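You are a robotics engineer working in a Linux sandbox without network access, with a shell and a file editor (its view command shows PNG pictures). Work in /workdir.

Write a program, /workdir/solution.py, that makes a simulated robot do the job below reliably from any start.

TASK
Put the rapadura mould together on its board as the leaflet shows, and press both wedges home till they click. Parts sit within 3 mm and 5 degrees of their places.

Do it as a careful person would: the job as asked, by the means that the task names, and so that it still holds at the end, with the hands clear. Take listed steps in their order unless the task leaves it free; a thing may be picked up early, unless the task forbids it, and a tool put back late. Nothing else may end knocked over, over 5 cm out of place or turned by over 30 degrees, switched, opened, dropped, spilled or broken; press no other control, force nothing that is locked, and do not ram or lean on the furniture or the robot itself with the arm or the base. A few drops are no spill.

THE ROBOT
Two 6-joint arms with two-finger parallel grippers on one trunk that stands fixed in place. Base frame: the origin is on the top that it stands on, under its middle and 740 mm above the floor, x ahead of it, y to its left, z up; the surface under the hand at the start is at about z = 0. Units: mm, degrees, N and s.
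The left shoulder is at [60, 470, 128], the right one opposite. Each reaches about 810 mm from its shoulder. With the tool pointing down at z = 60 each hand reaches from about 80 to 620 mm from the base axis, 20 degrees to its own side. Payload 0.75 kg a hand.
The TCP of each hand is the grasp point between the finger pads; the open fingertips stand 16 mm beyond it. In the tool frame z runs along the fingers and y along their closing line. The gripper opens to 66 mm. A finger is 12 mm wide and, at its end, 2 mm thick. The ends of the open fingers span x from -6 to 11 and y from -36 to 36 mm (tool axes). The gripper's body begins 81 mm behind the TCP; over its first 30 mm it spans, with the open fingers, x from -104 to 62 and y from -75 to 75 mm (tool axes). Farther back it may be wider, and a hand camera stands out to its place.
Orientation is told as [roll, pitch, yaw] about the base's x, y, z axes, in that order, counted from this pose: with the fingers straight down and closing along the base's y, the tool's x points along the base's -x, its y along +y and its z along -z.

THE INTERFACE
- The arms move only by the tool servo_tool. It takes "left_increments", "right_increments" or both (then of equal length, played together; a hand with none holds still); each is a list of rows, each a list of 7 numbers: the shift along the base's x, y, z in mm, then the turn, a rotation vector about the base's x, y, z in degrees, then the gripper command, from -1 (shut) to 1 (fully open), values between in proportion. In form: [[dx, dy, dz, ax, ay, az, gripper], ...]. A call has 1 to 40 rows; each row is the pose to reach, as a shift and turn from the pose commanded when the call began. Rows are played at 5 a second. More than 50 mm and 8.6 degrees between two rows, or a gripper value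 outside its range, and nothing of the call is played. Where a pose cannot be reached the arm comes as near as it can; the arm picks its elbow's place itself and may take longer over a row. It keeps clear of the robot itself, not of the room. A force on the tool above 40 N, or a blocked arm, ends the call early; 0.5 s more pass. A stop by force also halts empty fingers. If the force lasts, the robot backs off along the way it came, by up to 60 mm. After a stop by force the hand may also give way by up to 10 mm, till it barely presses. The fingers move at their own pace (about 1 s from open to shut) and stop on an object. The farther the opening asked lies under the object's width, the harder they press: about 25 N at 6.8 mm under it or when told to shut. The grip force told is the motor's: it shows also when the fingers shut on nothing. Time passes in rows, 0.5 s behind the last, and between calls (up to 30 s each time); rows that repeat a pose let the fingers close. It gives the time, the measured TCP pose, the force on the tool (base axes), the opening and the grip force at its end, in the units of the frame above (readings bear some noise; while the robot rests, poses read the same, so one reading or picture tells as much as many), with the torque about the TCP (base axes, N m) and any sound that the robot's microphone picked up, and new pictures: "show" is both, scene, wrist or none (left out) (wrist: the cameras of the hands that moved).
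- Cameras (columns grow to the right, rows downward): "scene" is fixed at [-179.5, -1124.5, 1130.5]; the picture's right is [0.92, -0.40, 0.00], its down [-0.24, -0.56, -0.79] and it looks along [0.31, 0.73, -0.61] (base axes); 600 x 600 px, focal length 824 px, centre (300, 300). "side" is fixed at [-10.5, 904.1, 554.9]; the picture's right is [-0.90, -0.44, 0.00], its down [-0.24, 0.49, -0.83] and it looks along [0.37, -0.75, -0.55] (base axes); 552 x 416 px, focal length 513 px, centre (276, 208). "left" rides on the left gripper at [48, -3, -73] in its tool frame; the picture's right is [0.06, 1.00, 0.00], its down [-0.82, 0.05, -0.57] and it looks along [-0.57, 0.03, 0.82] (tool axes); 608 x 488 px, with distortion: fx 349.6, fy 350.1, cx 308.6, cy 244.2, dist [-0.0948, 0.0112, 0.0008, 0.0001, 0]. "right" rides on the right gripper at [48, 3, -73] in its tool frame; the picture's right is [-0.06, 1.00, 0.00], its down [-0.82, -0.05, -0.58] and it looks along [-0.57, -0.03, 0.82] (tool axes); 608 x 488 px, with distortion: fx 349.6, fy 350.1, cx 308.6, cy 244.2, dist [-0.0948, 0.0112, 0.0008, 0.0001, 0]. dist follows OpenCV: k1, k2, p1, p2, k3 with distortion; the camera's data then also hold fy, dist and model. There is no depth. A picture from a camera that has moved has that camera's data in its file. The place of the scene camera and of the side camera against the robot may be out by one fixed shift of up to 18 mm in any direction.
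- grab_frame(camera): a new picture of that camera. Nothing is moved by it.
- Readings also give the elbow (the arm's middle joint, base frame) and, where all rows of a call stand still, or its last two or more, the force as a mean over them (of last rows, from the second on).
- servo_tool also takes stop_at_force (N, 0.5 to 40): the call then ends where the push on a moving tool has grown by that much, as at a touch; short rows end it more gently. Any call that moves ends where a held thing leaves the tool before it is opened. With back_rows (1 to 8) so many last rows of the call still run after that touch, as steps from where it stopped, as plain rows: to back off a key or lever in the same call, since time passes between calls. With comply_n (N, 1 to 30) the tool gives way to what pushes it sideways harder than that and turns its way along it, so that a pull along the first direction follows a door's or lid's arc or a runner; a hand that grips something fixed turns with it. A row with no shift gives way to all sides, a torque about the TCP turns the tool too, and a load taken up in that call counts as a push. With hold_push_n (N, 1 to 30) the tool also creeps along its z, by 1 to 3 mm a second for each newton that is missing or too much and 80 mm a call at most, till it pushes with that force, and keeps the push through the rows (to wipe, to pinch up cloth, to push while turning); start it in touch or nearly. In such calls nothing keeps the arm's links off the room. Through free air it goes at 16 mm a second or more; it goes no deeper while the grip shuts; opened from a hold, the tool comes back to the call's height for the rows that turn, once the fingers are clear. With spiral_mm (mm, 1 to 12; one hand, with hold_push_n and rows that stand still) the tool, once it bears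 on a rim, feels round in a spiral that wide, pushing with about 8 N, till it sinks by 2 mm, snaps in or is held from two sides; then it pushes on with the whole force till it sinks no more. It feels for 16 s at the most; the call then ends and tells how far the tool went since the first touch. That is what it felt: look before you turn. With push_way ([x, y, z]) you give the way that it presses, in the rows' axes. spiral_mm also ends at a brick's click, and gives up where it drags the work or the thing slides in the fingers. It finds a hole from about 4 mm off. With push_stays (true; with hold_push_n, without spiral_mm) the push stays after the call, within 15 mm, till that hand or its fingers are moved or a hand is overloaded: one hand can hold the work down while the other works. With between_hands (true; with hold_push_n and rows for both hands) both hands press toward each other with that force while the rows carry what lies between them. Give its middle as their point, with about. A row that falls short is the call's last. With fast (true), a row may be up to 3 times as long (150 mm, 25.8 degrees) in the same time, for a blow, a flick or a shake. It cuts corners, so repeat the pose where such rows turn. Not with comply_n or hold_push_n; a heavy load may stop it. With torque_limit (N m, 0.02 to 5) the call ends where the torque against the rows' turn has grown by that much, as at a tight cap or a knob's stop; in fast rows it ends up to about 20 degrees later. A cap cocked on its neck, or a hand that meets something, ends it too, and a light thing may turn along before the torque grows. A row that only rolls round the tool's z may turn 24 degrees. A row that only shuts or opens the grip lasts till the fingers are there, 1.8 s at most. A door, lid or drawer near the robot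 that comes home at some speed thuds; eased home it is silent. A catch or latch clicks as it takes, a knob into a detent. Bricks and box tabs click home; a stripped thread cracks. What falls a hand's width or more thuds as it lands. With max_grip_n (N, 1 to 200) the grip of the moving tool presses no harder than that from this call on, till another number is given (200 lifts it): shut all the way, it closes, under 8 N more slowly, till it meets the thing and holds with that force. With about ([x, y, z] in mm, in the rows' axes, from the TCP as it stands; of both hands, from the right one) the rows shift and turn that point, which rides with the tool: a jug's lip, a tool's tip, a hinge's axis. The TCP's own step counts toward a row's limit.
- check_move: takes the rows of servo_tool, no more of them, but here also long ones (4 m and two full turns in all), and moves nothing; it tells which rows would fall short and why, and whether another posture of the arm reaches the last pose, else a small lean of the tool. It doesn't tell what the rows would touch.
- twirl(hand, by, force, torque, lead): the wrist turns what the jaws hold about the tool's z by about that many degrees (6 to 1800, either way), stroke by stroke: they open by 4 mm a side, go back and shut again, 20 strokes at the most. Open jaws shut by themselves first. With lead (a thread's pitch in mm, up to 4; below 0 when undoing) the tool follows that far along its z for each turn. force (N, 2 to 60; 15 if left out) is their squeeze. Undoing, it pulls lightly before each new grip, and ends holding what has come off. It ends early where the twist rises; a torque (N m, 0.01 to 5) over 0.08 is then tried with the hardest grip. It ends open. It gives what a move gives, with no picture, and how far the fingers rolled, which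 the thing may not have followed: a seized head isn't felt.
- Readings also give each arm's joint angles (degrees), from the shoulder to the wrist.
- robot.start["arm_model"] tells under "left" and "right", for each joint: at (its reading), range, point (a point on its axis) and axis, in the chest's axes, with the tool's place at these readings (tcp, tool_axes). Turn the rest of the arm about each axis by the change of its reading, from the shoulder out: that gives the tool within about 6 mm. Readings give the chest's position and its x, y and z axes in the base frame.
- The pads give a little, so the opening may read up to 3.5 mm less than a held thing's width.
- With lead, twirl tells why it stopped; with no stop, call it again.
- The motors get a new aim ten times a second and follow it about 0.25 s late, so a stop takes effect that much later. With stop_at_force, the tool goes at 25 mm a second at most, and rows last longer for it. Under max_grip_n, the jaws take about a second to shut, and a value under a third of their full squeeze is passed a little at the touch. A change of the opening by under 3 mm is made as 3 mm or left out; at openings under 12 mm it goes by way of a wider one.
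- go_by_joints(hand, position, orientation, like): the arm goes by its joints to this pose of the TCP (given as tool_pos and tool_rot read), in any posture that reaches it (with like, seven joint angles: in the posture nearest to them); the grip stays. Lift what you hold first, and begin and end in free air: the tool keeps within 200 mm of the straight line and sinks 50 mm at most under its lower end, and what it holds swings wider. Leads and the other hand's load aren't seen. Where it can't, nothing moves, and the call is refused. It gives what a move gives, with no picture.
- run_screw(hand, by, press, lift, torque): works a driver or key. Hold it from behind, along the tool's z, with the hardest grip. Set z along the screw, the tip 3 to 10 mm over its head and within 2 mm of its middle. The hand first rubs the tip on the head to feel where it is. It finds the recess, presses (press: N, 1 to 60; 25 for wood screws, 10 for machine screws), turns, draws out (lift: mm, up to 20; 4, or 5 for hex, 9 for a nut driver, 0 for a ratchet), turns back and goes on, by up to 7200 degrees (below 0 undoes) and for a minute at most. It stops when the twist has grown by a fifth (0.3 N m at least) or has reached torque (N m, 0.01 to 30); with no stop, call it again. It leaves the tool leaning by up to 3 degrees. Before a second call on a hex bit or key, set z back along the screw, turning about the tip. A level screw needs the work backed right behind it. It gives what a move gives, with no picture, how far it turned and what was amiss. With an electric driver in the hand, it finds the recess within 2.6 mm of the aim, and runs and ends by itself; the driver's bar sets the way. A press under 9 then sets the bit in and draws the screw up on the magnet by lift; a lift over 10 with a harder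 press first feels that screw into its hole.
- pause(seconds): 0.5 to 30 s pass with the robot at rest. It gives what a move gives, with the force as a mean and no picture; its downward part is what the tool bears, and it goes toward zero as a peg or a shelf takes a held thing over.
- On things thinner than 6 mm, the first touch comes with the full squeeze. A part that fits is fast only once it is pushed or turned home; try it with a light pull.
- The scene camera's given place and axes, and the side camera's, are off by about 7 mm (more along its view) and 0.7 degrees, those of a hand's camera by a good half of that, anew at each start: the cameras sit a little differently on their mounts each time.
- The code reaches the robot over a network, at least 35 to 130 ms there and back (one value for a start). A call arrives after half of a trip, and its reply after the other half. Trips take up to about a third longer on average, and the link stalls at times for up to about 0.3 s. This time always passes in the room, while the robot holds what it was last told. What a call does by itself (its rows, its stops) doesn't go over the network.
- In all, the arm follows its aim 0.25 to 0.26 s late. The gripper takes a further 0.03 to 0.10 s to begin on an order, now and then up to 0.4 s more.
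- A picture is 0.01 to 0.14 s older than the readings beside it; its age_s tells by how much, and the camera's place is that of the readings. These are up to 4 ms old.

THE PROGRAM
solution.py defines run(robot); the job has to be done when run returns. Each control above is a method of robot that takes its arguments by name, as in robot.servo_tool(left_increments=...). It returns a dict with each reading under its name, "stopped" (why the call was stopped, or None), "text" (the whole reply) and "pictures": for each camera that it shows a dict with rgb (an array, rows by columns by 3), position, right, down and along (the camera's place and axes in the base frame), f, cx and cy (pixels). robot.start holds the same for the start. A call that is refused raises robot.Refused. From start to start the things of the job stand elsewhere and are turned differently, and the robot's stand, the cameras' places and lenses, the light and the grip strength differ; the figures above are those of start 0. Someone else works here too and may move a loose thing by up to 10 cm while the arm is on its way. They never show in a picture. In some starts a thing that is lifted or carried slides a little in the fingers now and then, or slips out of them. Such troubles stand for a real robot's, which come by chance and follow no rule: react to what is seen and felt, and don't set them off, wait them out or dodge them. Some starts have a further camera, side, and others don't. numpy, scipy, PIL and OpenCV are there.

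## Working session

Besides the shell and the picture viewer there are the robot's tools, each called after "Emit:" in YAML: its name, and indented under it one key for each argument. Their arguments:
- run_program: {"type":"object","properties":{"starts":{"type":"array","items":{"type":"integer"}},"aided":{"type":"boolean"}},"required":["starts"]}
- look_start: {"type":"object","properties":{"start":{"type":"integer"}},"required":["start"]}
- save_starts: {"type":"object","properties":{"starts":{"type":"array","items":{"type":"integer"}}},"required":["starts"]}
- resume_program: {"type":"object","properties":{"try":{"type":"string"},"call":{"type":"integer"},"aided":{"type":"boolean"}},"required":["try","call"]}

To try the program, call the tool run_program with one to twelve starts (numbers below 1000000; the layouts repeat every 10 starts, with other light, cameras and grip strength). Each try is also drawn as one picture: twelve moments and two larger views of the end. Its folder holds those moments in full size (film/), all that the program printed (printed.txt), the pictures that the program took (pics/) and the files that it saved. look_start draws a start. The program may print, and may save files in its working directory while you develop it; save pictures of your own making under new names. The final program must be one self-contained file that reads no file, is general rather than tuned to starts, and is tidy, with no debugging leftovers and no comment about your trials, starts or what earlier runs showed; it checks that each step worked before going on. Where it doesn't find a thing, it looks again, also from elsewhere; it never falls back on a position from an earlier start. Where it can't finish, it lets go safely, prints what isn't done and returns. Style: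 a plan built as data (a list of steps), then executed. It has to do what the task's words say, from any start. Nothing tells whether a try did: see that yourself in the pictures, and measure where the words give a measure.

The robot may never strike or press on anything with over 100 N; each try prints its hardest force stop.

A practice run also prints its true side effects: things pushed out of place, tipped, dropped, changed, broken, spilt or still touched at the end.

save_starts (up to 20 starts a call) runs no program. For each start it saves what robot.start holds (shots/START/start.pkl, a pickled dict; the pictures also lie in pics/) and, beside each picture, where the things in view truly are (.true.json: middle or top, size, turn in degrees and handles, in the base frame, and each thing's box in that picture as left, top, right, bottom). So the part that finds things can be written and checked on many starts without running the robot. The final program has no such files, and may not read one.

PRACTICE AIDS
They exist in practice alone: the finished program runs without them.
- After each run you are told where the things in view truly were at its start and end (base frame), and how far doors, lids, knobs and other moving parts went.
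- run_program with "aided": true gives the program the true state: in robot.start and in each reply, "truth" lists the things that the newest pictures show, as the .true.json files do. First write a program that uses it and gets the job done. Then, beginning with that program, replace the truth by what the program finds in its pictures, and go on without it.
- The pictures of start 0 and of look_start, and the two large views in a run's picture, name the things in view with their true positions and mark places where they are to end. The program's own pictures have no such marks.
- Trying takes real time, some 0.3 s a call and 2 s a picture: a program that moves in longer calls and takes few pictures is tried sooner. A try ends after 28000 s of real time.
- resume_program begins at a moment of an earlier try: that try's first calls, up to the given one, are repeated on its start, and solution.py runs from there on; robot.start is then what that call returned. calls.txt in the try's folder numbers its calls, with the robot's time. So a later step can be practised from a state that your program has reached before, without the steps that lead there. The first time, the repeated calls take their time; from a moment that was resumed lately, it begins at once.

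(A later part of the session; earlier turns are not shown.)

```bash
cd /workdir; cat src/p1_geometry.py src/p2_shapes.py src/p2_vision.py
```

```text
"""Puts the rapadura mould together: long slats, cross slats, then the two wedges.

Everything is found with the hand cameras, by fitting the parts' edges to the
pictures. The same fits keep an estimate of how far each arm truly lies from its
readings. Poses are 4x4 matrices in the base frame; units are mm and degrees.
"""
from collections import Counter
from dataclasses import dataclass
from functools import cached_property, lru_cache
from itertools import product

import cv2
import numpy as np
from numpy.linalg import inv, norm
from scipy.spatial.distance import cdist
from scipy.spatial.transform import Rotation


class Trouble(Exception):
    """A step did not work."""


# ---------------------------------------------------------------- geometry

def turn(vector):
    return cv2.Rodrigues(np.radians(np.array(vector, float)))[0]


def turn_of(rotation):
    return np.degrees(cv2.Rodrigues(rotation[:3, :3])[0].ravel())


def squared_up(rotation):
    left, _, right = np.linalg.svd(rotation)
    return left @ right


def pose(position=(0, 0, 0), rotation=np.eye(3)):
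    matrix = np.eye(4)
    matrix[:3, :3], matrix[:3, 3] = rotation, position
    return matrix


def placed(x=0, y=0, z=0, yaw=0, pitch=0, roll=0):
    return pose((x, y, z), turn((0, 0, yaw)) @ turn((0, pitch, 0)) @ turn((roll, 0, 0)))


def nudge(six):
    return pose(six[:3], turn(six[3:]))


def nudge_of(matrix):
    return np.r_[matrix[:3, 3], turn_of(matrix)]


def shifted(matrix, x=0, y=0, z=0):
    return pose((x, y, z)) @ matrix


def apply(matrix, points):
    return np.asarray(points) @ matrix[:3, :3].T + matrix[:3, 3]


def yaw_of(matrix):
    return np.degrees(np.arctan2(matrix[1, 0], matrix[0, 0]))


def wrapped(angle, period=360):
    return (angle + period / 2) % period - period / 2


def difference(goal, start):
    """Shift and turn, in base axes, that lead from one pose to another."""
    return np.r_[goal[:3, 3] - start[:3, 3], turn_of(goal[:3, :3] @ start[:3, :3].T)]


def between(start, goal, shift, angle):
    """Poses along the straight way to the goal, at most `shift` and `angle` apart."""
    way = difference(goal, start)
    count = int(np.ceil(max(norm(way[:3]) / shift, norm(way[3:]) / angle, 1e-6)))
    return [pose(start[:3, 3] + way[:3] * share, turn(way[3:] * share) @ start[:3, :3])
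            for share in np.arange(1, count + 1) / count]


DOWN = pose(rotation=np.diag([-1.0, 1.0, -1.0]))


def hand(*place, **named):
    """The pose of a tool that points down, turned as `placed` does."""
    return placed(*place, **named) @ DOWN


# ---------------------------------------------------------------- shapes

class Prism:
    """A polygon drawn out along one axis of its frame."""

    def __init__(self, profile, axis, low, high, frame=np.eye(4)):
        self.profile, self.axis, self.low, self.high = np.array(profile, float), axis, low, high
        self.frame, self.plane = frame, [k for k in range(3) if k != axis]
        ends = np.array([np.insert(self.profile, axis, at, axis=1) for at in (low, high)])
        self.box = ends.min((0, 1)), ends.max((0, 1))
        first, last = apply(frame, ends)
        self.corners = np.concatenate([first, last])
        self.edges = np.concatenate([np.stack(pair, 1) for pair in (
            (first, last), (first, np.roll(first, 1, 0)), (last, np.roll(last, 1, 0)))])

    def moved(self, place):
        return Prism(self.profile, self.axis, self.low, self.high, place @ self.frame)

    def distance(self, points):
        """How far the nearest of the points is from the box around the prism."""
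        local = apply(inv(self.frame), points)
        beyond = np.maximum(self.box[0] - local, local - self.box[1])
        return (norm(np.maximum(beyond, 0), axis=1) + np.minimum(beyond.max(1), 0)).min()

    def hides(self, points, eye):
        """Which of the points lie behind the prism, seen from the eye."""
        def cross(a, b):
            return a[..., 0] * b[..., 1] - a[..., 1] * b[..., 0]

        def nonzero(values):
            return np.where(np.abs(values) < 1e-9, 1e-9, values)

        points, eye = apply(inv(self.frame), points), apply(inv(self.frame), eye)
        rays = eye - points
        ends = (np.array([[self.low], [self.high]]) - points[:, self.axis]) / nonzero(rays[:, self.axis])
        enter = np.maximum(ends.min(0), 0.4 / norm(rays, axis=1))
        leave = np.minimum(ends.max(0), 1)
        sides = np.roll(self.profile, -1, 0) - self.profile
        to_sides, flat = self.profile - points[:, None, self.plane], rays[:, None, self.plane]
        slant = nonzero(cross(flat, sides))
        depth, share = cross(to_sides, sides) / slant, cross(to_sides, flat) / slant
        hits = (share >= 0) & (share < 1) & (depth > enter[:, None])
        return (leave > enter) & ((hits.sum(1) % 2 == 1) | (hits & (depth < leave[:, None])).any(1))


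class Shape:
    """A part. Its origin is on its foot, x runs along it and z points up."""

    def __init__(self, name, colour, prisms):
        self.name, self.colour, self.prisms = name, colour, prisms
        self.finest_gap = 3 if len(prisms) == 1 else 7
        self.edges = np.concatenate([prism.edges for prism in prisms])
        self.corners = np.concatenate([prism.corners for prism in prisms])
        self.foot = self.corners[self.corners[:, 2] == 0]
        self.low, self.high = self.corners.min(0), self.corners.max(0)
        self.middle, self.size = (self.low + self.high) / 2, self.high - self.low
        self.outline = np.linspace(self.edges[:, 0], self.edges[:, 1], 7).reshape(-1, 3)

    def moved(self, place):
        return [prism.moved(place) for prism in self.prisms]


def block(x0, x1, y0, y1, z0, z1):
    return Prism([(x0, z0), (x1, z0), (x1, z1), (x0, z1)], 1, y0, y1)


def slots(middles, top, floor, half_width, chamfer=(0, 0)):
    """The outline of slots in a level edge, from high x to low x."""
    flank = [(half_width + chamfer[0], top), (half_width, top - chamfer[1]), (half_width, floor)]
    flank = flank if chamfer[0] else flank[1:]
    outline = flank + [(-x, z) for x, z in reversed(flank)]
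    return [(middle + x, z) for middle in sorted(middles, reverse=True) for x, z in outline]


GROOVES = (66, 0, -66)
NOTCHES = (-105, -35, 35, 105)
BOARD_TOP, GROOVE_FLOOR, LUG_TOP = 30, 25, 56


def board_prisms():
    grooved = [(-110, 0), (110, 0), (110, BOARD_TOP),
               *slots(GROOVES, BOARD_TOP, GROOVE_FLOOR, 6.55, (1.5, 1.5)), (-110, BOARD_TOP)]
    stop = [(-138, BOARD_TOP), (-112.4, BOARD_TOP), (-112.4, LUG_TOP - 4.7), (-117.1, LUG_TOP), (-138, LUG_TOP)]
    ramp = [(121.8, BOARD_TOP), (150, BOARD_TOP), (150, LUG_TOP), (126.6, LUG_TOP)]
    return [Prism(grooved, 0, -141.1, 141.1),
            block(141.1, 175, -110, 110, 0, BOARD_TOP), block(-175, -141.1, -110, 110, 0, BOARD_TOP),
            Prism(stop, 1, 17, 49), Prism(stop, 1, -49, -17), Prism(ramp, 1, 15, 51), Prism(ramp, 1, -51, -15)]


BOARD = Shape("board", "brown", board_prisms())
LONG = Shape("long slat", "brown", [Prism(
    [(-140, 0), (140, 0), (140, 41), *slots(NOTCHES, 41, 22.5, 6.7, (2, 2.5)), (-140, 41)], 1, -6, 6)])
CROSS = Shape("cross slat", "yellow", [Prism(
    [(-92, 36), (92, 36), (92, 0), *slots(GROOVES, 0, 18.5, 6.7), (-92, 0)], 1, -6, 6)])
WEDGE = Shape("wedge", "red", [Prism([(0, 0), (9, 0), (21.3, 62), (0, 62)], 1, -15, 15)])
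POCKET = Shape("pocket", "brown", [block(-20, 35, -22, 22, -6, 16)])
# The room behind the board in which the leaflet leans, in the board's axes.
LEAFLET = Shape("leaflet", "white", [block(-190, 190, 195 + 0.45 * z, 400, z, z + 54) for z in range(0, 270, 54)])

# The outline of one shut finger in tool axes, as its camera sees it: far flank, tip, near flank, root.
FINGER = np.array([(-26.8, 6.8, -52), (-2, -0.1, 16.6), (8, 0.35, 17.7), (17.8, 23.6, -33.2),
                   (23.2, 70, -40.5), (-26.8, 70, -62)])
FINGERTIP = 17
PADS = np.array([3, 0, 9])


def finger_outlines(opening):
    return [(FINGER + (0, opening / 2, 0)) * (1, side, 1) for side in (1, -1)]


@lru_cache
def gripper(opening):
    """Boxes around the fingers, and then around their roots, their rail and the cameras, in tool axes."""
    half = opening / 2
    fingers = [block(-4 - 0.4 * up, 9 + 0.2 * up, *sorted((side * half, side * (half + 0.46 * up))),
                     FINGERTIP - up, FINGERTIP - up + 12.5) for up in (12.5, 25, 37.5, 50) for side in (1, -1)]
    return Shape("gripper", "black", fingers + [
        block(-27, 24, -36 - half, 36 + half, -81, -33), block(-30, 30, -75, 75, -115, -81),
        block(40, 78, -24, 24, -81, -61), block(-104, 78, -32, 32, -200, -81)])


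class Fingers:
    """The sharp outline of both fingers, as a shape to fit."""
    prisms, finest_gap = (), 7

    def __init__(self, opening):
        self.edges = np.concatenate([np.stack([line[:3], line[1:4]], 1) for line in finger_outlines(opening)])


# ---------------------------------------------------------------- pictures

def camera_pose(picture):
    axes = np.transpose([picture[key] for key in ("right", "down", "along")])
    return pose(picture["position"], squared_up(axes))


class View:
    """One picture of a hand camera. Points and poses are in the camera's axes."""

    def __init__(self, picture):
        self.camera = camera_pose(picture)
        self.rgb = cv2.GaussianBlur(picture["rgb"].astype(np.float32), (0, 0), 0.7)
        self.size = np.array(self.rgb.shape[1::-1])
        self.focal = np.array([picture["f"], picture.get("fy", picture["f"])])
        self.centre = np.array([picture["cx"], picture["cy"]]) - 0.5
        self.distortion = picture.get("dist", np.zeros(5))
        self.clear = np.pad(np.ones(self.size[::-1] - 8, np.uint8), 4)

    def project(self, points):
        x, y = (np.clip(points[..., k] / np.maximum(points[..., 2], 1e-3), -1.6, 1.6) for k in (0, 1))
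        k1, k2, p1, p2, k3 = self.distortion
        r = x * x + y * y
        gain = 1 + r * (k1 + r * (k2 + r * k3))
        bent = (x * gain + 2 * p1 * x * y + p2 * (r + 2 * x * x), y * gain + 2 * p2 * x * y + p1 * (r + 2 * y * y))
        return np.stack(bent, -1) * self.focal + self.centre

    def cover(self, outline, margin):
        """Leaves out of sight what lies within the outline, or `margin` pixels from it."""
        dense = np.concatenate(np.linspace(outline, np.roll(outline, -1, 0), 12, axis=1))
        pixels = [self.project(dense).round().astype(np.int32)]
        cv2.fillPoly(self.clear, pixels, 0)
        cv2.polylines(self.clear, pixels, True, 0, 2 * margin)

    def sees(self, points):
        column, row = np.moveaxis(np.clip(self.project(points).round().astype(int), 0, self.size - 1), -1, 0)
        return (self.clear[row, column] > 0) & (points[..., 2] > 15)

    @staticmethod
    def sample(image, pixels):
        return cv2.remap(image, pixels.astype(np.float32), None, cv2.INTER_LINEAR, borderMode=cv2.BORDER_REPLICATE)

    @cached_property
    def colours(self):
        """For each part colour, how much every pixel looks like it (-1 to 1), judged against the table."""
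        tone = np.log(cv2.GaussianBlur(self.rgb, (0, 0), 0.8) + 8)
        hues = tone[..., :2] - tone[..., 1:]
        bright = hues[(self.clear > 0) & (tone[..., 1] > np.log(80))]
        table = np.array([0.1, 0.18])
        for radius in (0.13, 0.1, 0.07):
            near = bright[norm(bright - table, axis=1) < radius]
            table = np.median(near, axis=0) if len(near) > 3000 else table
        red, yellow = np.moveaxis(hues - table, -1, 0)
        like_table = (norm(hues - table, axis=2) < 0.07) & (self.clear > 0) & (tone[..., 1] > np.log(60))
        light = tone[..., 1] - (np.median(tone[..., 1][like_table]) if like_table.any() else np.log(150))
        stands_out = tone[..., 1] - np.log(cv2.medianBlur(self.rgb[..., 1].astype(np.uint8), 101) + 8.0)
        brown = np.minimum((red - 0.14) / 0.05, (0.52 - red + yellow) / 0.1)
        likeness = {"brown": brown,
                    "light brown": np.minimum(brown, (light + yellow + 0.3) / 0.15),
                    "yellow": np.minimum((stands_out - 0.16) / 0.06, (yellow - red - 0.025) / 0.02),
                    "light yellow": np.minimum((light + 2 * (yellow - red) - 0.25) / 0.1, (yellow + 0.04) / 0.03),
                    "red": (red - yellow - 0.48) / 0.1}
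        return {name: np.clip(values, -1, 1).astype(np.float32) for name, values in likeness.items()}

    def edge_points(self, shape, place, blockers):
        """Points on the shape's visible edges, closer together on short ones, and the edges' directions."""
        starts, spans = shape.edges[:, 0], shape.edges[:, 1] - shape.edges[:, 0]
        counts = np.ceil(norm(spans, axis=1)).astype(int)
        edge = np.repeat(np.arange(len(counts)), counts)
        index = np.concatenate([np.arange(count) + 0.5 for count in counts])
        steps = spans[edge] / counts[edge, None]
        points = starts[edge] + steps * index[:, None]
        pitch = norm(self.project(apply(place, points + steps)) - self.project(apply(place, points)), axis=1)
        off_corners = np.minimum(index, counts[edge] - index) * pitch > 3
        chosen = np.flatnonzero(self.sees(apply(place, points)) & off_corners)
        gap = np.clip(counts[edge] * pitch / 10, shape.finest_gap, 7)
        chosen = chosen[np.diff(np.floor(np.cumsum((pitch / gap)[chosen])), prepend=-1) > 0]
        for prism in shape.prisms:
            chosen = chosen[~prism.hides(points[chosen], inv(place)[:3, 3])]
        for prism in blockers:
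            chosen = chosen[~prism.hides(apply(place, points[chosen]), np.zeros(3))]
        return points[chosen], steps[chosen]

    def steps_across(self, pixels, normals, reach):
        """Offsets and clearness (0 to 1) of the colour steps along each normal."""
        offsets = np.arange(-reach - 2, reach + 2.1, 0.5)
        lines = pixels[:, None] + offsets[:, None] * normals[:, None]
        tangents = normals[:, None, ::-1] * (-1, 1)
        profile = np.mean([self.sample(self.rgb, lines + side * tangents) for side in (-3, -1.5, 0, 1.5, 3)], 0)
        slope = norm(profile[:, 3:] - profile[:, :-3], axis=2) / 1.5
        contrast = (slope / (norm(profile[:, 3:] + profile[:, :-3], axis=2) / 2 + 30))[:, 1:-1]
        before, peak, after = slope[:, :-2], slope[:, 1:-1], slope[:, 2:]
        found = offsets[1:-4] + 0.75 + 0.25 * (before - after) / np.minimum(before - 2 * peak + after, -1e-9)
        clearness = np.where((peak > before) & (peak >= after), contrast ** 2 / (contrast ** 2 + 0.035 ** 2), 0)
        best = np.argsort(-clearness, axis=1)[:, :3 + reach // 4]
        return np.take_along_axis(found, best, 1), np.take_along_axis(clearness, best, 1)


@dataclass
class Fit:
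    """A shape laid over a picture: the nudge to the guess, and how well how many edge points are met."""
    change: np.ndarray
    spread: np.ndarray
    prior: np.ndarray
    score: float = 0.0
    count: int = 0

    @property
    def support(self):
        return self.count * (self.score - 0.4)


SCATTER = np.vstack([np.zeros(6), np.random.default_rng(0).normal(size=(47, 6))])
# Rounds of a fit: number of starts, their scatter, and the first and last tolerance in pixels.
FIT_ROUNDS = ((48, 1.0, 7, 2), (24, 0.6, 5, 1.5), (1, 0, 2, 1.2), (1, 0, 1.5, 0.9))


def edge_model(view, shape, guess, change, blockers):
    """The pixels of the shape's edge points, their normals, and how far a further change moves them along these."""
    points, directions = view.edge_points(shape, guess @ nudge(change), blockers)

    def pixels_at(six, where=points):
        return view.project(apply(guess @ nudge(six), where))

    pixels = pixels_at(change)
    normals = (pixels_at(change, points + 0.1 * directions) - pixels)[:, ::-1] * (-1, 1)
    normals /= norm(normals, axis=1, keepdims=True) + 1e-12
    slopes = [((pixels_at(change + 0.01 * unit) - pixels) * normals).sum(1) / 0.01 for unit in np.eye(6)]
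    return view, pixels, normals, np.transpose(slopes)


def fit_shape(shape, spread, *sights):
    """Fits the shape's edges to one or more pictures.

    A sight is a view, the guessed pose in its axes and the prisms that may block it.
    `spread` is the covariance of a nudge to the guess.
    """
    firmness, root = inv(spread), np.linalg.cholesky(spread)
    change = np.zeros(6)
    for starts, scatter, coarse, fine in FIT_ROUNDS:
        models = [edge_model(view, shape, guess, change, blockers) for view, guess, blockers in sights]
        slopes = np.vstack([model[3] for model in models])
        if len(slopes) < 8:
            return Fit(np.zeros(6), spread, spread)
        reach = int(min(2.5 * coarse + 2 * scatter * np.percentile(norm(slopes @ root, axis=1), 90), 60))
        offsets, clearness = np.hstack([view.steps_across(pixels, normals, reach)
                                        for view, pixels, normals, _ in models if len(pixels)])
        trials = scatter * SCATTER[:starts] @ root.T
        for tolerance in np.geomspace(coarse, fine, 8):
            misses = offsets - (trials @ slopes.T)[:, :, None]
            weights = clearness * np.exp(-0.5 * (misses / tolerance) ** 2)
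            aims = offsets[np.arange(len(slopes)), weights.argmax(2)]
            weights = weights.max(2)
            weighted = weights[:, None] * slopes.T / (2 * tolerance) ** 2
            information = weighted @ slopes + firmness
            trials = np.linalg.solve(information, weighted @ aims[..., None] - (firmness @ change)[:, None])[..., 0]
        changes = change + trials
        best = np.argmax(weights.sum(1) / 4 - (changes @ firmness * changes).sum(1) / 2)
        change = changes[best]
    return Fit(change, inv(information[best]), spread, weights[best].mean(), len(slopes))


def leeway(sigmas, pivot=(0, 0, 0)):
    """The covariance of a nudge whose turns go about the pivot."""
    lever = np.eye(6)
    lever[:3, 3:] = np.radians(np.cross(pivot, np.eye(3)).T)
    return lever @ np.diag(np.square(sigmas)) @ lever.T


def colour_matches(view, camera, colour, footprint, heights, region, yaws, most):
    """Places (x, y, yaw) in the region where a body of that colour and footprint may stand."""
    pitch = np.clip(min(footprint) / 8, 2.5, 5)
    x, y = np.meshgrid(np.arange(*region[:2], pitch), np.arange(*region[2:], pitch))
    layers = [apply(inv(camera), np.dstack([x, y, np.full_like(x, z)])) for z in heights]
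    filled = np.min([view.sample(view.colours[colour], view.project(layer)) * view.sees(layer) for layer in layers], 0)

    def outside(dx, dy, yaw, size):
        along, across = turn((0, 0, -yaw))[:2, :2] @ np.stack([dx.ravel(), dy.ravel()])
        return np.maximum(np.abs(along) - size[0] / 2, np.abs(across) - size[1] / 2).reshape(dx.shape)

    half = int((norm(footprint) / 2 + 10) / pitch)
    span = np.arange(-half, half + 1) * pitch
    scores = []
    for yaw in yaws:
        distance = outside(*np.meshgrid(span, span), yaw, footprint)
        body, halo = (distance < 0) & (distance > -40), (distance > 1) & (distance < 4 * pitch)
        kernel = (body / body.sum() - 0.5 * halo / halo.sum()).astype(np.float32)
        scores.append(cv2.filter2D(filled, -1, kernel, borderType=cv2.BORDER_CONSTANT))
    score, best_yaw = np.max(scores, 0), np.asarray(yaws)[np.argmax(scores, 0)]
    matches = []
    while len(matches) < most and score.max() > 0.55:
        at = np.unravel_index(score.argmax(), score.shape)
        matches.append((x[at], y[at], best_yaw[at]))
        score[outside(x - x[at], y - y[at], best_yaw[at], np.multiply(footprint, (1.6, 1))) < 10] = 0
    return matches
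```

```bash
cd /workdir; cat src/p3_arm.py src/p4_estimate.py
```

```text
# ---------------------------------------------------------------- arms

class Chain:
    """Kinematics of one arm."""
    JOINTS = [0, 1, 3, 4, 5, 6]

    def __init__(self, model, chest):
        self.zero, self.limits, points, axes = (
            np.array(model[key], float)[self.JOINTS] for key in ("at", "range", "point", "axis"))
        self.points = points + chest
        self.axes = axes / norm(axes, axis=1, keepdims=True)
        self.tool = pose(np.add(model["tcp"], chest), squared_up(np.transpose(model["tool_axes"])))
        shoulder, elbow, wrist = self.points[[1, 2, 4]]
        self.wrist, self.span = apply(inv(self.tool), wrist), norm(elbow - shoulder) + norm(wrist - elbow)

    def forward(self, joints):
        """The tool's pose, and its change per degree of each joint."""
        link, axes, points = np.eye(4), [], []
        for axis, point, angle in zip(self.axes, self.points, joints - self.zero):
            axes.append(link[:3, :3] @ axis)
            points.append(apply(link, point))
            rotation = turn(axis * angle)
            link = link @ pose(point - rotation @ point, rotation)
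        tool = link @ self.tool
        levers = np.radians(np.cross(axes, tool[:3, 3] - points))
        return tool, np.vstack([levers.T, np.transpose(axes)])

    def solve(self, goal, joints):
        """Joint angles near the given ones that reach the goal, or None."""
        if norm(apply(goal, self.wrist) - self.points[1]) > self.span:
            return None
        joints = np.array(joints, float)
        for _ in range(40):
            tool, slopes = self.forward(joints)
            miss = difference(goal, tool)
            if norm(miss) < 0.005:
                return joints
            step = np.linalg.solve(slopes.T @ slopes + 1e-4 * np.eye(6), slopes.T @ miss)
            joints += step * min(1, 15 / np.abs(step).max())
            if joints[4] < 0:
                joints[3:] = joints[3] + 180, -joints[4], joints[5] + 180
        return None


class Friction:
    """Learns how far each joint trails its command: a sag, and a band to either side of it."""

    def __init__(self):
        self.state = np.array([[0, 0.13], [0, 0.98], [-0.28, 0.37], [0, 0.15], [-0.15, 0.28], [0, 0.14]])
        self.spread = np.array([np.diag([0.25, 0.15 * band]) ** 2 for band in self.state[:, 1]])

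    @staticmethod
    def terms(sense, reach):
        return np.column_stack([np.ones(6), sense * [1, 0.36 + 0.0016 * reach, 1, 1, 1, 1]])

    def lead(self, sense, reach):
        """How far the command has to lie ahead for joints that move in the given senses."""
        shoulder_sag = np.array([0, 0.96 - 0.0045 * reach, 0, 0, 0, 0])
        return shoulder_sag + (self.terms(sense, reach) * self.state).sum(1)

    def learn(self, lag, sense, reach, travel):
        surprise = np.clip(lag - self.lead(sense, reach), -1, 1)
        drift = 0.03 + 0.005 * min(travel, 50)
        for joint, terms in enumerate(self.terms(sense, reach)):
            spread = self.spread[joint]
            spread += np.diag([drift, 0.1 * drift]) ** 2
            if sense[joint]:
                gain = spread @ terms / (terms @ spread @ terms + 0.18 ** 2)
                self.state[joint] += gain * surprise[joint]
                spread -= np.outer(gain, terms @ spread)


class Arm:
    """Moves one hand through true poses, making up for joint friction and reading errors."""
    FULL_OPENING = 66.0
    MOST_WAIST, LEAST_ELBOW, LEAST_WRIST = 75.5, 22, 12

    def __init__(self, robot, side, estimate):
        self.robot, self.side, self.estimate = robot, side, estimate
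        self.chain = Chain(robot.start["arm_model"][side], np.array(robot.start["chest position"]))
        self.limits = self.chain.limits + (3, -3)
        self.limits[0, 1], self.limits[2, 0], self.limits[4, 0] = self.MOST_WAIST, self.LEAST_ELBOW, self.LEAST_WRIST
        self.friction = Friction()
        self.note(robot.start)
        self.aim = self.resting_aim()
        self.mount = inv(self.reading) @ camera_pose(robot.start["pictures"][side])
        self.grip_command = 1.0
        self.view = None
        self.held = self.hold = self.last_seating = self.lost = None

    def note(self, reply):
        self.reply = reply
        roll, pitch, yaw = reply[self.side + "_tool_rot"]
        self.reading = hand(*reply[self.side + "_tool_pos"], yaw, pitch, roll)
        rounded = np.array(reply[self.side + "_joint angles"])[Chain.JOINTS]
        exact = self.chain.solve(self.reading, rounded)
        self.joints = rounded if exact is None else exact
        self.opening = reply[self.side + "_opening"]
        self.force = np.array(reply[self.side + "_wrist_force"])

    @property
    def tool(self):
        return self.estimate.tool(self)

    @property
    def camera(self):
        return self.estimate.camera(self)

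    def posture(self, goal, near=None):
        """Readings at which the tool truly is at the goal, whatever the joints' limits; or None."""
        offsets = self.estimate.joint_offsets(self)
        joints = self.chain.solve(goal, (self.joints if near is None else near) + offsets)
        return None if joints is None else wrapped(joints - offsets)

    def joints_for(self, goal, near=None, margin=0):
        """The posture for the goal, or None where that is out of reach."""
        joints, (low, high) = self.posture(goal, near), self.limits.T
        within = joints is not None and np.all((joints > low + 6 * margin) & (joints < high - margin))
        return joints if within else None

    def can_use(self, tool, rise):
        joints = self.joints_for(tool, margin=1)
        return joints is not None and self.joints_for(shifted(tool, z=rise), joints, margin=1) is not None

    def effort(self, start, goal):
        """A cost of working at the goal: less for a small turn, and with the camera towards the shoulder."""
        if not self.can_use(goal, 50):
            return np.inf
        outward = goal[:2, 3] - self.chain.points[0, :2]
        swing = abs(wrapped(yaw_of(goal) - yaw_of(start)))
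        return 1 + goal[:2, 0] @ outward / norm(outward) + swing / 200

    def raised(self, tool, height):
        """The pose brought up to that height at least, and drawn in or ahead if the arm's reach asks for it."""
        inward, high = (self.chain.points[0] - tool[:3, 3])[:2], shifted(tool, z=max(height - tool[2, 3], 0))
        shifts = [pull * inward / norm(inward) + (ahead, 0) for pull, ahead in product(range(0, 100, 10), (0, 15, 30))]
        for shift in sorted(shifts, key=norm):
            if self.joints_for(shifted(high, *shift), margin=0.3) is not None:
                return shifted(high, *shift)
        return high

    def facing(self, point, bearing, distance, slant):
        """A pose in which the camera looks at the point from that side, past the fingers, or None."""
        ray = turn((0, 0, bearing)) @ turn((0, slant, 0)) @ (0, 0, -1)
        for yaw in (180, 150, 210, 120, 240, 90, 270):
            level = hand(yaw=bearing + yaw)[:3, :3]
            axis = np.cross(level @ turn((0, -14, 0))[:, 2], ray)
            axes = turn(axis * np.degrees(np.arcsin(norm(axis))) / norm(axis)) @ level
            tool = pose(point - distance * ray - axes @ self.mount[:3, 3], axes)
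            if self.joints_for(tool, margin=1) is not None:
                return tool
        return None

    def reach_of(self, tool):
        return norm(tool[:2, 3] - self.chain.points[0, :2])

    def resting_aim(self):
        sag = self.friction.lead(np.zeros(6), self.reach_of(self.reading))
        return self.chain.forward(self.joints + sag)[0]

    def follow(self, path, touching=False, **options):
        """Plays the poses of the path, one a row."""
        start = rest = joints = self.joints
        sense, aims = np.zeros(6), [self.aim]
        for goal in path:
            wanted = self.posture(goal, joints)
            if wanted is None or np.abs(np.clip(wanted, *self.limits.T) - wanted).max() > 5:
                raise Trouble(f"the {self.side} arm cannot reach {goal[:3, 3].round()}")
            joints = np.clip(wanted, *self.limits.T)
            gap = joints - rest
            sense = np.where(np.abs(gap) > 0.06, np.sign(gap), np.where(gap * sense >= 0, sense, 0))
            rest = np.where(sense != 0, joints, rest)
            command = rest + self.friction.lead(sense, self.reach_of(goal))
            aims += between(aims[-1], self.chain.forward(command)[0], 48, 8.3)
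        for first in range(1, len(aims), 40):
            if self.send(aims[first:first + 40], **options):
                break
        travel = np.abs(self.joints - start)
        self.estimate.age(self, travel)
        if not touching and not self.reply["stopped"]:
            self.friction.learn(command - self.joints, sense, self.reach_of(self.reading), travel.max())
        return self.reply["stopped"]

    def send(self, aims, **options):
        rows = [[*difference(aim, self.aim).tolist(), self.grip_command] for aim in aims]
        self.note(self.robot.servo_tool(**{self.side + "_increments": rows}, **options))
        self.aim = self.reading if self.reply["stopped"] else aims[-1]
        if self.reply["stopped"] or self.reply.get("heard"): print('   !!', self.reply["stopped"], self.reply.get("heard"), self.opening, self.tool[:3, 3])  # dev
        if self.held and (self.opening < 5 or "left the tool" in (self.reply["stopped"] or "")):
            self.held, self.lost = None, Part(self.held, self.tool @ self.hold)
            raise Trouble(f"the {self.lost.shape.name} has slipped out of the fingers")
        return self.reply["stopped"]

    def can_follow(self, path, joints):
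        for goal in path:
            before, joints = joints, self.joints_for(goal, joints)
            if joints is None or np.abs(joints - before).max() > 90:
                return False
        return True

    def way(self, start, goal, step):
        """Poses up to the goal: on the straight line where the joints allow it, else as the joints go."""
        straight = between(start, goal, step, step / 5)
        first, last = self.posture(start), self.posture(goal)
        if first is None or last is None or len(straight) < 3 or self.can_follow(straight, first):
            return straight
        count = max(len(straight), int(np.abs(last - first).max() / (step / 5)))
        offsets = self.estimate.joint_offsets(self)
        curved = [self.chain.forward(joints + offsets)[0] for joints in np.linspace(first, last, count + 1)]
        line = np.linspace(start[:3, 3], goal[:3, 3], count + 1)
        turning = [pose(point, tool[:3, :3]) for point, tool in zip(line, curved)]
        if self.can_follow(turning, first):
            return turning[1:]
        return [self.raised(tool, point[2]) for point, tool in zip(line, curved)][1:]

    def go(self, *goals, step=35, **options):
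        """Moves through the goals, `step` mm a row."""
        path = [self.tool]
        for goal in goals:
            path += self.way(path[-1], goal, step)
        return self.follow(path[1:] + path[-1:], **options)

    def move(self, *goals, **options):
        """Goes through free air, where a stop means trouble."""
        if self.go(*goals, **options):
            raise Trouble(f"the {self.side} arm was stopped: {self.reply['stopped']}")

    def push(self, goal_at, depths):
        """Aims ever deeper behind what the tool touches, till there is a click. True if there was one."""
        for depth in depths:
            stopped = self.go(goal_at(depth), step=4, touching=True)
            print('   push', depth, difference(self.tool, goal_at(0)), self.force)  # dev
            if any(sound in self.reply.get("heard", "") for sound in ("snap", "click")):
                return True
            if stopped:
                break
        return False

    def settle(self, goal, tolerance):
        """Goes to the goal, and corrects till the readings agree with it."""
        for _ in range(4):
            if self.go(goal) or norm(difference(goal, self.tool) * (1, 1, 1, 1.5, 1.5, 1.5)) < tolerance:
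                break

    def relax(self):
        """Takes the push off whatever the tool touches."""
        self.send([self.resting_aim()])

    def ask_opening(self, opening):
        """Sets the opening that the fingers take with the next move."""
        self.grip_command = 2 * float(opening) / self.FULL_OPENING - 1

    def grip(self, opening):
        self.ask_opening(opening)
        self.send([self.aim] * 2)


# ---------------------------------------------------------------- calibration

class Estimate:
    """A Kalman filter on each arm's joint offsets and camera mount, and on the board's place."""
    FIRST = {"left": 0, "right": 12}

    def __init__(self):
        arm = [1, 1.2, 1.2, 2.5, 2.5, 2.5, 2.5, 2.5, 5, 0.4, 0.4, 0.4]
        self.state = np.zeros(27)
        self.spread = np.diag(np.square(arm + arm + [15, 15, 3]))

    def joint_offsets(self, arm):
        return self.state[self.FIRST[arm.side]:][:6]

    def tool(self, arm):
        return arm.chain.forward(arm.joints + self.joint_offsets(arm))[0]

    def mount(self, arm):
        return arm.mount @ nudge(self.state[self.FIRST[arm.side]:][6:12])

    def camera(self, arm):
        return self.tool(arm) @ self.mount(arm)

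    @property
    def board(self):
        x, y, yaw = self.state[24:]
        return placed(x, y, 0, yaw)

    def suppose_board(self, place):
        self.state[24:] = *place[:2, 3], yaw_of(place)

    def age(self, arm, travel):
        """The offsets change a little with every move."""
        joints = self.FIRST[arm.side] + np.arange(6)
        self.spread[joints, joints] += np.array([0.3, 1, 1, 1, 2, 1]) * (0.001 + 0.002 * travel + 0.0005 * travel.max())

    def fit(self, view, shape, place_now, freedom, blockers=(), learn_above=1.0):
        """Fits a shape whose pose in the camera's axes is expected at place_now().

        `freedom` is the covariance of how far the shape may lie from there for reasons of its own.
        A fit that scores above `learn_above` also corrects the estimate.
        """
        state, guess, slopes = self.state, place_now(), []
        for unit in np.eye(len(state)):
            self.state = state + 0.02 * unit
            slopes.append(nudge_of(inv(guess) @ place_now()) / 0.02)
        self.state = state
        link = self.spread @ np.array(slopes)
        fit = fit_shape(shape, np.transpose(slopes) @ link + freedom, (view, guess, blockers))
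        if fit.score > learn_above and fit.count > 40:
            gain = link @ inv(fit.prior)
            self.state = state + gain @ fit.change
            self.spread = self.spread - gain @ (fit.prior - fit.spread) @ gain.T
        return fit
```

```bash
cd /workdir; cat src/p5_scene.py src/p5b_fallen.py
```

```text
# ---------------------------------------------------------------- what is where

@dataclass(eq=False)
class Part:
    shape: Shape
    place: np.ndarray

    @property
    def middle(self):
        return apply(self.place, self.shape.middle)

    @property
    def spine(self):
        """Points along the middle of the part."""
        return apply(self.place, self.shape.middle + np.outer(np.linspace(-0.4, 0.4, 15), (self.shape.size[0], 0, 0)))

    @property
    def stands(self):
        """Whether it is upright on the table, or in its pocket."""
        return self.place[2, 2] > 0.98 and self.place[2, 3] < 12

    @property
    def pocket(self):
        return POCKET.moved(self.place) if self.shape is WEDGE and self.stands and self.place[2, 3] > 3 else []

    @property
    def prisms(self):
        return self.shape.moved(self.place) + self.pocket


@dataclass(eq=False)
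class Seat:
    """Where a part belongs, in the board's axes.

    On its way down the part dips into the mould at `entry` above that place, and the fit gets tight at `gate`.
    `slack` is how well it has to be lined up, along and across. `side` tells the hand that puts it in.
    """
    shape: Shape
    place: np.ndarray
    entry: float
    gate: float
    slack: tuple
    side: str

    @property
    def release(self):
        """How high above its place the part may be let go."""
        return max(self.gate - 4, 0)

    @property
    def places(self):
        """A slat fits either way round."""
        return [self.place] if self.shape is WEDGE else [self.place, self.place @ placed(yaw=180)]


@dataclass
class Search:
    """How one kind of loose part is looked for, where it stands and where it lies."""
    heights: tuple
    foot: float
    sigmas: tuple
    yaw_step: int
    mistakes: list
    least_score: float
    lying_colour: str
    lying_sigmas: tuple


SEARCHES = {
    LONG: Search((4, 20, 40), 0, (8, 3, 0.3, 0.5, 0.1, 2), 3, [placed(x) for x in range(-70, 71, 23)], 0.55,
                 "light brown", (6, 3, 3, 4, 2.5, 2.5)),
    CROSS: Search((36,), 0, (6, 3, 0.3, 0.5, 0.1, 2), 3, [placed(x) for x in range(-60, 61, 15)], 0.6,
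                  "light yellow", (6, 3, 3, 4, 2.5, 2.5)),
    WEDGE: Search((42, 66), 6, (3, 3, 0.5, 1, 1.5, 12), 15,
                  [placed(10, yaw=yaw) @ placed(-10) for yaw in range(0, 360, 45)], 0.61, "red", (3, 3, 3, 5, 5, 6)),
}
TABLE = (0, 700, -400, 700)


def swung(hold, angle):
    """How a part sits in the fingers after it has swung about their pads."""
    return pose(PADS) @ placed(pitch=angle) @ pose(-PADS) @ hold


class Scene:
    """What the hand cameras have found: the board, the parts seated on it and the loose ones."""

    def __init__(self, robot):
        self.robot, self.estimate = robot, Estimate()
        self.arms = {side: Arm(robot, side, self.estimate) for side in ("left", "right")}
        self.board_found = False
        self.mould, self.filled, self.loose, self.missed, self.pockets = BOARD, [], [], [], []
        for arm in self.arms.values():
            self.estimate.fit(View(robot.start["pictures"][arm.side]), Fingers(arm.opening),
                              lambda: inv(self.estimate.mount(arm)), leeway((0.1,) * 3 + (0.02,) * 3), learn_above=0.6)

    @property
    def board(self):
        return self.estimate.board

    def other(self, arm):
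        return self.arms["right" if arm.side == "left" else "left"]

    def mark(self, seat, filled):
        self.filled = [other for other in self.filled if other is not seat] + [seat] * filled
        parts = [prism for other in self.filled for prism in other.shape.moved(other.place)]
        self.mould = Shape("mould", "brown", BOARD.prisms + parts)

    def doubt(self, part):
        """Notes that the part is no longer where it was last known."""
        self.loose = [other for other in self.loose if other is not part]
        self.missed.append(part)

    def parts(self, shape):
        return [part for part in self.loose if part.shape is shape]

    def prisms(self, without=None):
        """Everything that stands on the table."""
        loose = [prism for part in self.loose if part is not without for prism in part.prisms]
        return loose + (self.mould.moved(self.board) if self.board_found else [])

    def obstacles(self, without=None):
        return self.prisms(without) + self.pockets + LEAFLET.moved(self.board)

    def blockers(self, arm, prisms):
        """The prisms, and the other hand if it is at work, in the camera's axes."""
        other, to_camera = self.other(arm), inv(arm.camera)
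        other_hand = gripper(round(other.opening)).moved(other.tool) if other.held else []
        return [prism.moved(to_camera) for prism in prisms + other_hand]

    def look(self, arm):
        """Takes a picture; measures the held part and the mould in it."""
        arm.view = View(self.robot.grab_frame(camera=arm.side)["pictures"][arm.side])
        for outline in finger_outlines(arm.opening):
            arm.view.cover(apply(inv(self.estimate.mount(arm)), outline), 7)
        if arm.held:
            self.measure_hold(arm)
        if self.board_found:
            self.measure_board(arm)
        arm.view.camera = arm.camera

    def measure_hold(self, arm):
        """Refines how the part sits in the fingers, and follows it where it has slid or swung."""
        closing = np.abs(arm.hold[1, :3]).argmax()
        axes = [[1, 0, 2], [0, 1, 2], [0, 2, 1]][closing]

        def fitted(swing, shifts, turns):
            seating = swung(arm.last_seating, swing)
            freedom = leeway((*np.take(shifts, axes), *np.take(turns, axes)), apply(inv(seating), PADS))
            fit = fit_shape(arm.held, freedom, (arm.view, inv(self.estimate.mount(arm)) @ seating, ()))
            return fit.score * (fit.count > 20), seating @ nudge(fit.change)

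        still_score, still = fitted(0, (0.6, 0.3, 0.6), (0.5, 0.35, 0.4))
        for swings in ((0,), (-30, -22, -15, -8, 8, 15, 22, 30)):
            score, slid = max((fitted(swing, (1.2, 0.3, 3), (0.5, 3, 0.4)) for swing in swings), key=lambda pair: pair[0])
            if score > still_score + 0.05 or still_score < 0.5: print('      still', round(still_score, 2), 'slid', round(score, 2), nudge_of(inv(arm.last_seating) @ slid))  # dev
            if score > max(still_score + 0.08, 0.55):
                arm.hold = arm.last_seating = slid
                return
            if still_score > 0.5:
                arm.hold = still
                return

    def watch(self, arm):
        """Measures from the side, with the free hand's camera, how the other hand holds its part."""
        holder = self.other(arm)
        self.look(arm)
        guesses = [holder.tool @ swung(holder.hold, swing) @ placed(along, 0, -slide)
                   for swing, along, slide in product((0, -9, 9), (0, -10, 10), (0, 8))]
        freedom = leeway((4, 0.5, 3, 0.7, 3, 0.4), apply(inv(holder.hold), PADS))
        place, fit = self.measure(arm, holder.held, guesses, freedom, self.prisms())
        change = nudge_of(inv(holder.tool @ holder.hold) @ place)
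        print('      watch', round(fit.score, 2), fit.count, change)  # dev
        if fit.score > 0.6 and fit.count > 40:
            holder.hold = holder.last_seating = holder.hold @ nudge(change * (1, 0, 1, 0, 1, 0))

    def measure_board(self, arm):
        held = [Part(holder.held, holder.tool @ holder.hold) for holder in self.arms.values() if holder.held]
        in_front = [prism for part in self.loose + held for prism in part.prisms]
        return self.estimate.fit(arm.view, self.mould, lambda: inv(arm.camera) @ self.board,
                                 leeway((0.3,) * 3 + (0.06,) * 3), self.blockers(arm, in_front), learn_above=0.42)

    def find_board(self, arm):
        matches = colour_matches(arm.view, arm.camera, "brown", BOARD.size[:2], (5, 28), (100, 650, -150, 450),
                                 range(-120, -59, 2), 1)
        for x, y, yaw in matches:
            self.estimate.suppose_board(placed(x, y, 0, yaw))
            self.board_found = self.measure_board(arm).score > 0.5
        return self.board_found

    def measure(self, arm, shape, guesses, freedom, prisms, learn_above=1.0):
        """Where the last picture shows a part that is about at one of the guesses, and the fit."""
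        blockers = self.blockers(arm, prisms)

        def fit_at(guess, learn_above=1.0):
            pocket = [prism.moved(inv(arm.camera)) for prism in Part(shape, guess).pocket]
            return self.estimate.fit(arm.view, shape, lambda: inv(arm.camera) @ guess, freedom,
                                     blockers + pocket, learn_above)

        best = max(guesses, key=lambda guess: fit_at(guess).support) if len(guesses) > 1 else guesses[0]
        fit = fit_at(best, learn_above)
        return best @ nudge(freedom @ inv(fit.prior) @ fit.change), fit

    def on_board(self, point):
        return np.all(np.abs(apply(inv(self.board), point)[:2]) < BOARD.high[:2] + 8)

    def in_the_way(self, part):
        """Whether a loose part lies where the mould goes."""
        outline = apply(inv(self.board) @ part.place, part.shape.outline)
        return np.all(np.abs(outline[:, :2]) < (150, 100), axis=1).any()

    def spot(self, arm, shape):
        """Notes the loose parts of one kind that the last picture shows whole."""
        search = SEARCHES[shape]
        for x, y, yaw in colour_matches(arm.view, arm.camera, shape.colour, shape.size[:2], search.heights, TABLE,
                                        range(0, 180, search.yaw_step), 8):
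            if self.on_board((x, y, 0)):
                continue
            guess = placed(x, y, search.foot, yaw) @ placed(-shape.middle[0])
            place, fit = self.measure(arm, shape, [guess @ mistake for mistake in search.mistakes],
                                      leeway(search.sigmas, shape.middle * (1, 1, 0)), self.mould.moved(self.board))
            if fit.score > search.least_score and fit.count > 25:
                self.add_if_new(Part(shape, place))

    def add_if_new(self, part):
        if all(prism.distance(part.spine) > 2 for prism in self.prisms()):
            self.loose.append(part)

    def spot_fallen(self, views, missed):
        """Notes the parts of one kind that lie in any way around where one was missed."""
        shape, search = missed.shape, SEARCHES[missed.shape]
        volume = Volume(views, search.lying_colour, missed.middle)
        volume.explain([prism for seat in self.filled for prism in seat.shape.moved(self.board @ seat.place)
                        if seat.shape is shape])
        landings = [placed(*missed.place[:2, 3], z, yaw_of(missed.place)) for z in (0, BOARD_TOP)]
        for _ in range(5):
            volume.explain([prism for part in self.parts(shape) for prism in shape.moved(part.place)])
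            guesses = volume.best_places(shape, 3) + landings
            if not guesses:
                break
            place, fit = fit_anyhow(views, shape, guesses, self.prisms())
            part, landings = Part(shape, place), []
            print('     fallen?', round(fit.score, 2), fit.count, part.middle, 'up', place[2, :3].round(2).tolist())  # dev
            if fit.score > 0.62 and fit.support > shape.size.max() / 3:
                standing = placed(*place[:2, 3], search.foot * (place[2, 3] > 3), yaw_of(place))
                self.add_if_new(Part(shape, standing) if part.stands else part)
            volume.explain(shape.moved(guesses[0]))

    def confirm(self, arm, part, first):
        """Measures a part from near, the first time with wider doubts. False where it is not there any more."""
        shape, search = part.shape, SEARCHES[part.shape]
        if part.stands:
            freedom = leeway(np.minimum(search.sigmas, 5 if first else 2), shape.middle * (1, 1, 0))
            mistakes = search.mistakes
        else:
            freedom = leeway(search.lying_sigmas, shape.middle)
            mistakes = [pose(shift) for shift in 7 * np.vstack([np.eye(3), -np.eye(3)])]
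        guesses = [part.place] + [part.place @ mistake for mistake in mistakes if first]
        place, fit = self.measure(arm, shape, guesses, freedom, self.prisms(without=part), search.least_score)
        print('     confirm', round(fit.score, 2), fit.count, nudge_of(inv(part.place) @ place)) if not part.stands or fit.score < 0.65 else 0  # dev
        if fit.score > search.least_score:
            part.place = place
        return fit.score > search.least_score

    def in_seat(self, arm, seat):
        """The part that the last picture shows in or on the seat, or None."""
        goal = self.board @ seat.place
        pitch = 4 if seat.shape is WEDGE else 1.5
        guesses = [shifted(goal, z=lift) for lift in np.arange(0, seat.entry + 1, 9)]
        place, fit = self.measure(arm, seat.shape, guesses, leeway((1.5, 1, 3, 2.5, pitch, 0.7)), self.prisms())
        print('     in seat', round(fit.score, 2), fit.count, nudge_of(inv(goal) @ place))  # dev
        return Part(seat.shape, place) if fit.score > 0.5 else None

    def height_in(self, seat, part):
        """How far the highest end of the part is above its place."""
        foot = seat.shape.foot
        return (apply(inv(self.board @ seat.place) @ part.place, foot) - foot)[:, 2].max()


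# ---------------------------------------------------------------- fallen parts

def skin(shape):
    """Points spread over the part's faces, slots left aside, and for each the outward normal times its area."""
    outline = cv2.convexHull(shape.prisms[0].profile.astype(np.float32))[:, 0].astype(float)
    corners = Prism(outline, 1, shape.low[1], shape.high[1]).corners
    points, areas = [], []
    for face in ((0, 1, 2, 3), (4, 5, 6, 7), (0, 1, 5, 4), (1, 2, 6, 5), (2, 3, 7, 6), (3, 0, 4, 7)):
        a, b, c, d = corners[list(face)]
        counts = np.ceil(np.sqrt([norm(b - a), norm(d - a)]) * 0.65)
        area = np.cross(c - a, d - b) / 2 / counts.prod()
        for u, v in product(*((np.arange(count) + 0.5) / count for count in counts)):
            points.append((a + u * (b - a)) * (1 - v) + (d + u * (c - d)) * v - shape.middle)
            areas.append(area * np.sign(area @ points[-1]))
    return np.array(points), np.array(areas)


class Volume:
    """The room above the table around a point: how much each bit of it has a colour in all views."""
    PITCH = 2.5

    def __init__(self, views, colour, centre):
        self.views, self.maps = views, [view.colours[colour].copy() for view in views]
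        self.origin = np.array([centre[0] - 220, centre[1] - 220, 0])
        points = self.origin + self.PITCH * np.moveaxis(np.mgrid[:177, :177, :42], 0, -1)
        seen = [apply(inv(view.camera), points.reshape(177, -1, 3)) for view in views]
        self.pixels = [view.project(local).astype(np.float32) for view, local in zip(views, seen)]
        self.visible = np.array([view.sees(local) for view, local in zip(views, seen)])
        self.values = None

    def explain(self, prisms):
        """Takes known things out of the colour maps, and builds the volume from the rest."""
        for view, colour_map in zip(self.views, self.maps):
            known = np.zeros(colour_map.shape, np.uint8)
            for prism in prisms:
                edges = np.linspace(prism.edges[:, 0], prism.edges[:, 1], 8).reshape(-1, 3)
                outline = cv2.convexHull(view.project(apply(inv(view.camera), edges)).round().astype(np.int32))
                cv2.fillPoly(known, [outline], 1)
            np.minimum(colour_map, 0, out=colour_map, where=cv2.dilate(known, np.ones((5, 5))) > 0)
        votes = [View.sample(colour_map, pixels) for colour_map, pixels in zip(self.maps, self.pixels)]
        mean = (self.visible * votes).sum(0) / np.maximum(self.visible.sum(0), 2.5)
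        self.values = np.pad(mean.reshape(177, 177, 42) - 0.3, 1, constant_values=-1)

    def best_places(self, shape, most):
        """Poses in which the shape's faces hold the most colour. Of a slat, the steep faces count little."""
        sides = 1 if shape is WEDGE else 0.1
        random, (points, areas) = np.random.default_rng(0), skin(shape)
        seeds = self.origin + self.PITCH * (np.argwhere(self.values > 0.3) - 1)
        if len(seeds) < 30:
            return []

        def worth(middles, turns):
            axes = turns.as_matrix()
            cells = np.rint((points @ axes.transpose(0, 2, 1) + middles[:, None] - self.origin) / self.PITCH) + 1
            cells = np.clip(cells, 0, np.subtract(self.values.shape, 1)).astype(int)
            weights = np.clip(axes[:, 2] @ areas.T + sides * norm(areas, axis=1), 0, norm(areas, axis=1))
            return (self.values[cells[..., 0], cells[..., 1], cells[..., 2]] * weights).sum(1)

        count = 12000
        angles = random.normal(size=(count, 3)) * (180, 8, 15) + 90 * random.integers(4, size=(count, 3)) * (
            0, shape is WEDGE, 1)
        middles, turns = random.choice(seeds, count) - (0, 0, 8), Rotation.from_euler("ZYX", angles, degrees=True)
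        worths = worth(middles, turns)
        for size in np.geomspace(1, 0.08, 60):
            keep = np.argsort(-worths)[:max(int(0.9 * len(worths)), 300)]
            middles, turns, worths = middles[keep], turns[keep], worths[keep]
            steps = size * random.normal(size=(len(keep), 6)) * (random.random((len(keep), 6)) < 0.5)
            new_middles = middles + turns.apply(steps[:, :3] * (shape.size / 6 + 5))
            new_turns = turns * Rotation.from_rotvec(steps[:, 3:] * 25 / (shape.size.max() - shape.size + 50))
            new_worths = worth(new_middles, new_turns)
            better = new_worths > worths
            middles[better], worths[better] = new_middles[better], new_worths[better]
            turns = Rotation.from_quat(np.where(better[:, None], new_turns.as_quat(), turns.as_quat()))
        places = []
        for index in np.argsort(-worths)[:np.count_nonzero(worths > 100)]:
            place = pose(middles[index], turns[index].as_matrix()) @ pose(-shape.middle)
            corners = apply(place, shape.corners)
            if all(cdist(corners, apply(other, shape.corners)).min(1).mean() > 7 for other in places):
                places.append(place)
        return places[:most]


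def lookalikes(shape):
    """Turns of a part about its middle that hardly change its outline."""
    turns = product((0, 180), (0, 90, 180, 270) if shape is WEDGE else (0,))
    return [pose(shape.middle) @ placed(yaw=yaw, roll=roll) @ pose(-shape.middle) for roll, yaw in turns]


def fit_anyhow(views, shape, guesses, prisms):
    """The pose near one of the guesses, or a turn of it that looks alike, in which the edges fit all views best."""
    to_cameras = [inv(view.camera) for view in views]
    blockers = [[prism.moved(to_camera) for prism in prisms] for to_camera in to_cameras]

    def fitted(guess):
        sigmas = (4, 3, 3, 8, 8, 15) if shape is WEDGE else (12, 3, 4, 10, 1.5, 1.5)
        fit = fit_shape(shape, leeway(sigmas, shape.middle),
                        *((view, to @ guess, near) for view, to, near in zip(views, to_cameras, blockers)))
        return guess @ nudge(fit.change), fit

    place, _ = max((fitted(guess @ alike) for guess in guesses for alike in lookalikes(shape)),
                   key=lambda pair: pair[1].support)
    shifts = (0,) if shape is WEDGE else (0, -35, 35, -68, 68)
    return max((fitted(place @ placed(shift) @ alike) for shift in shifts for alike in lookalikes(shape)),
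               key=lambda pair: pair[1].support)
```

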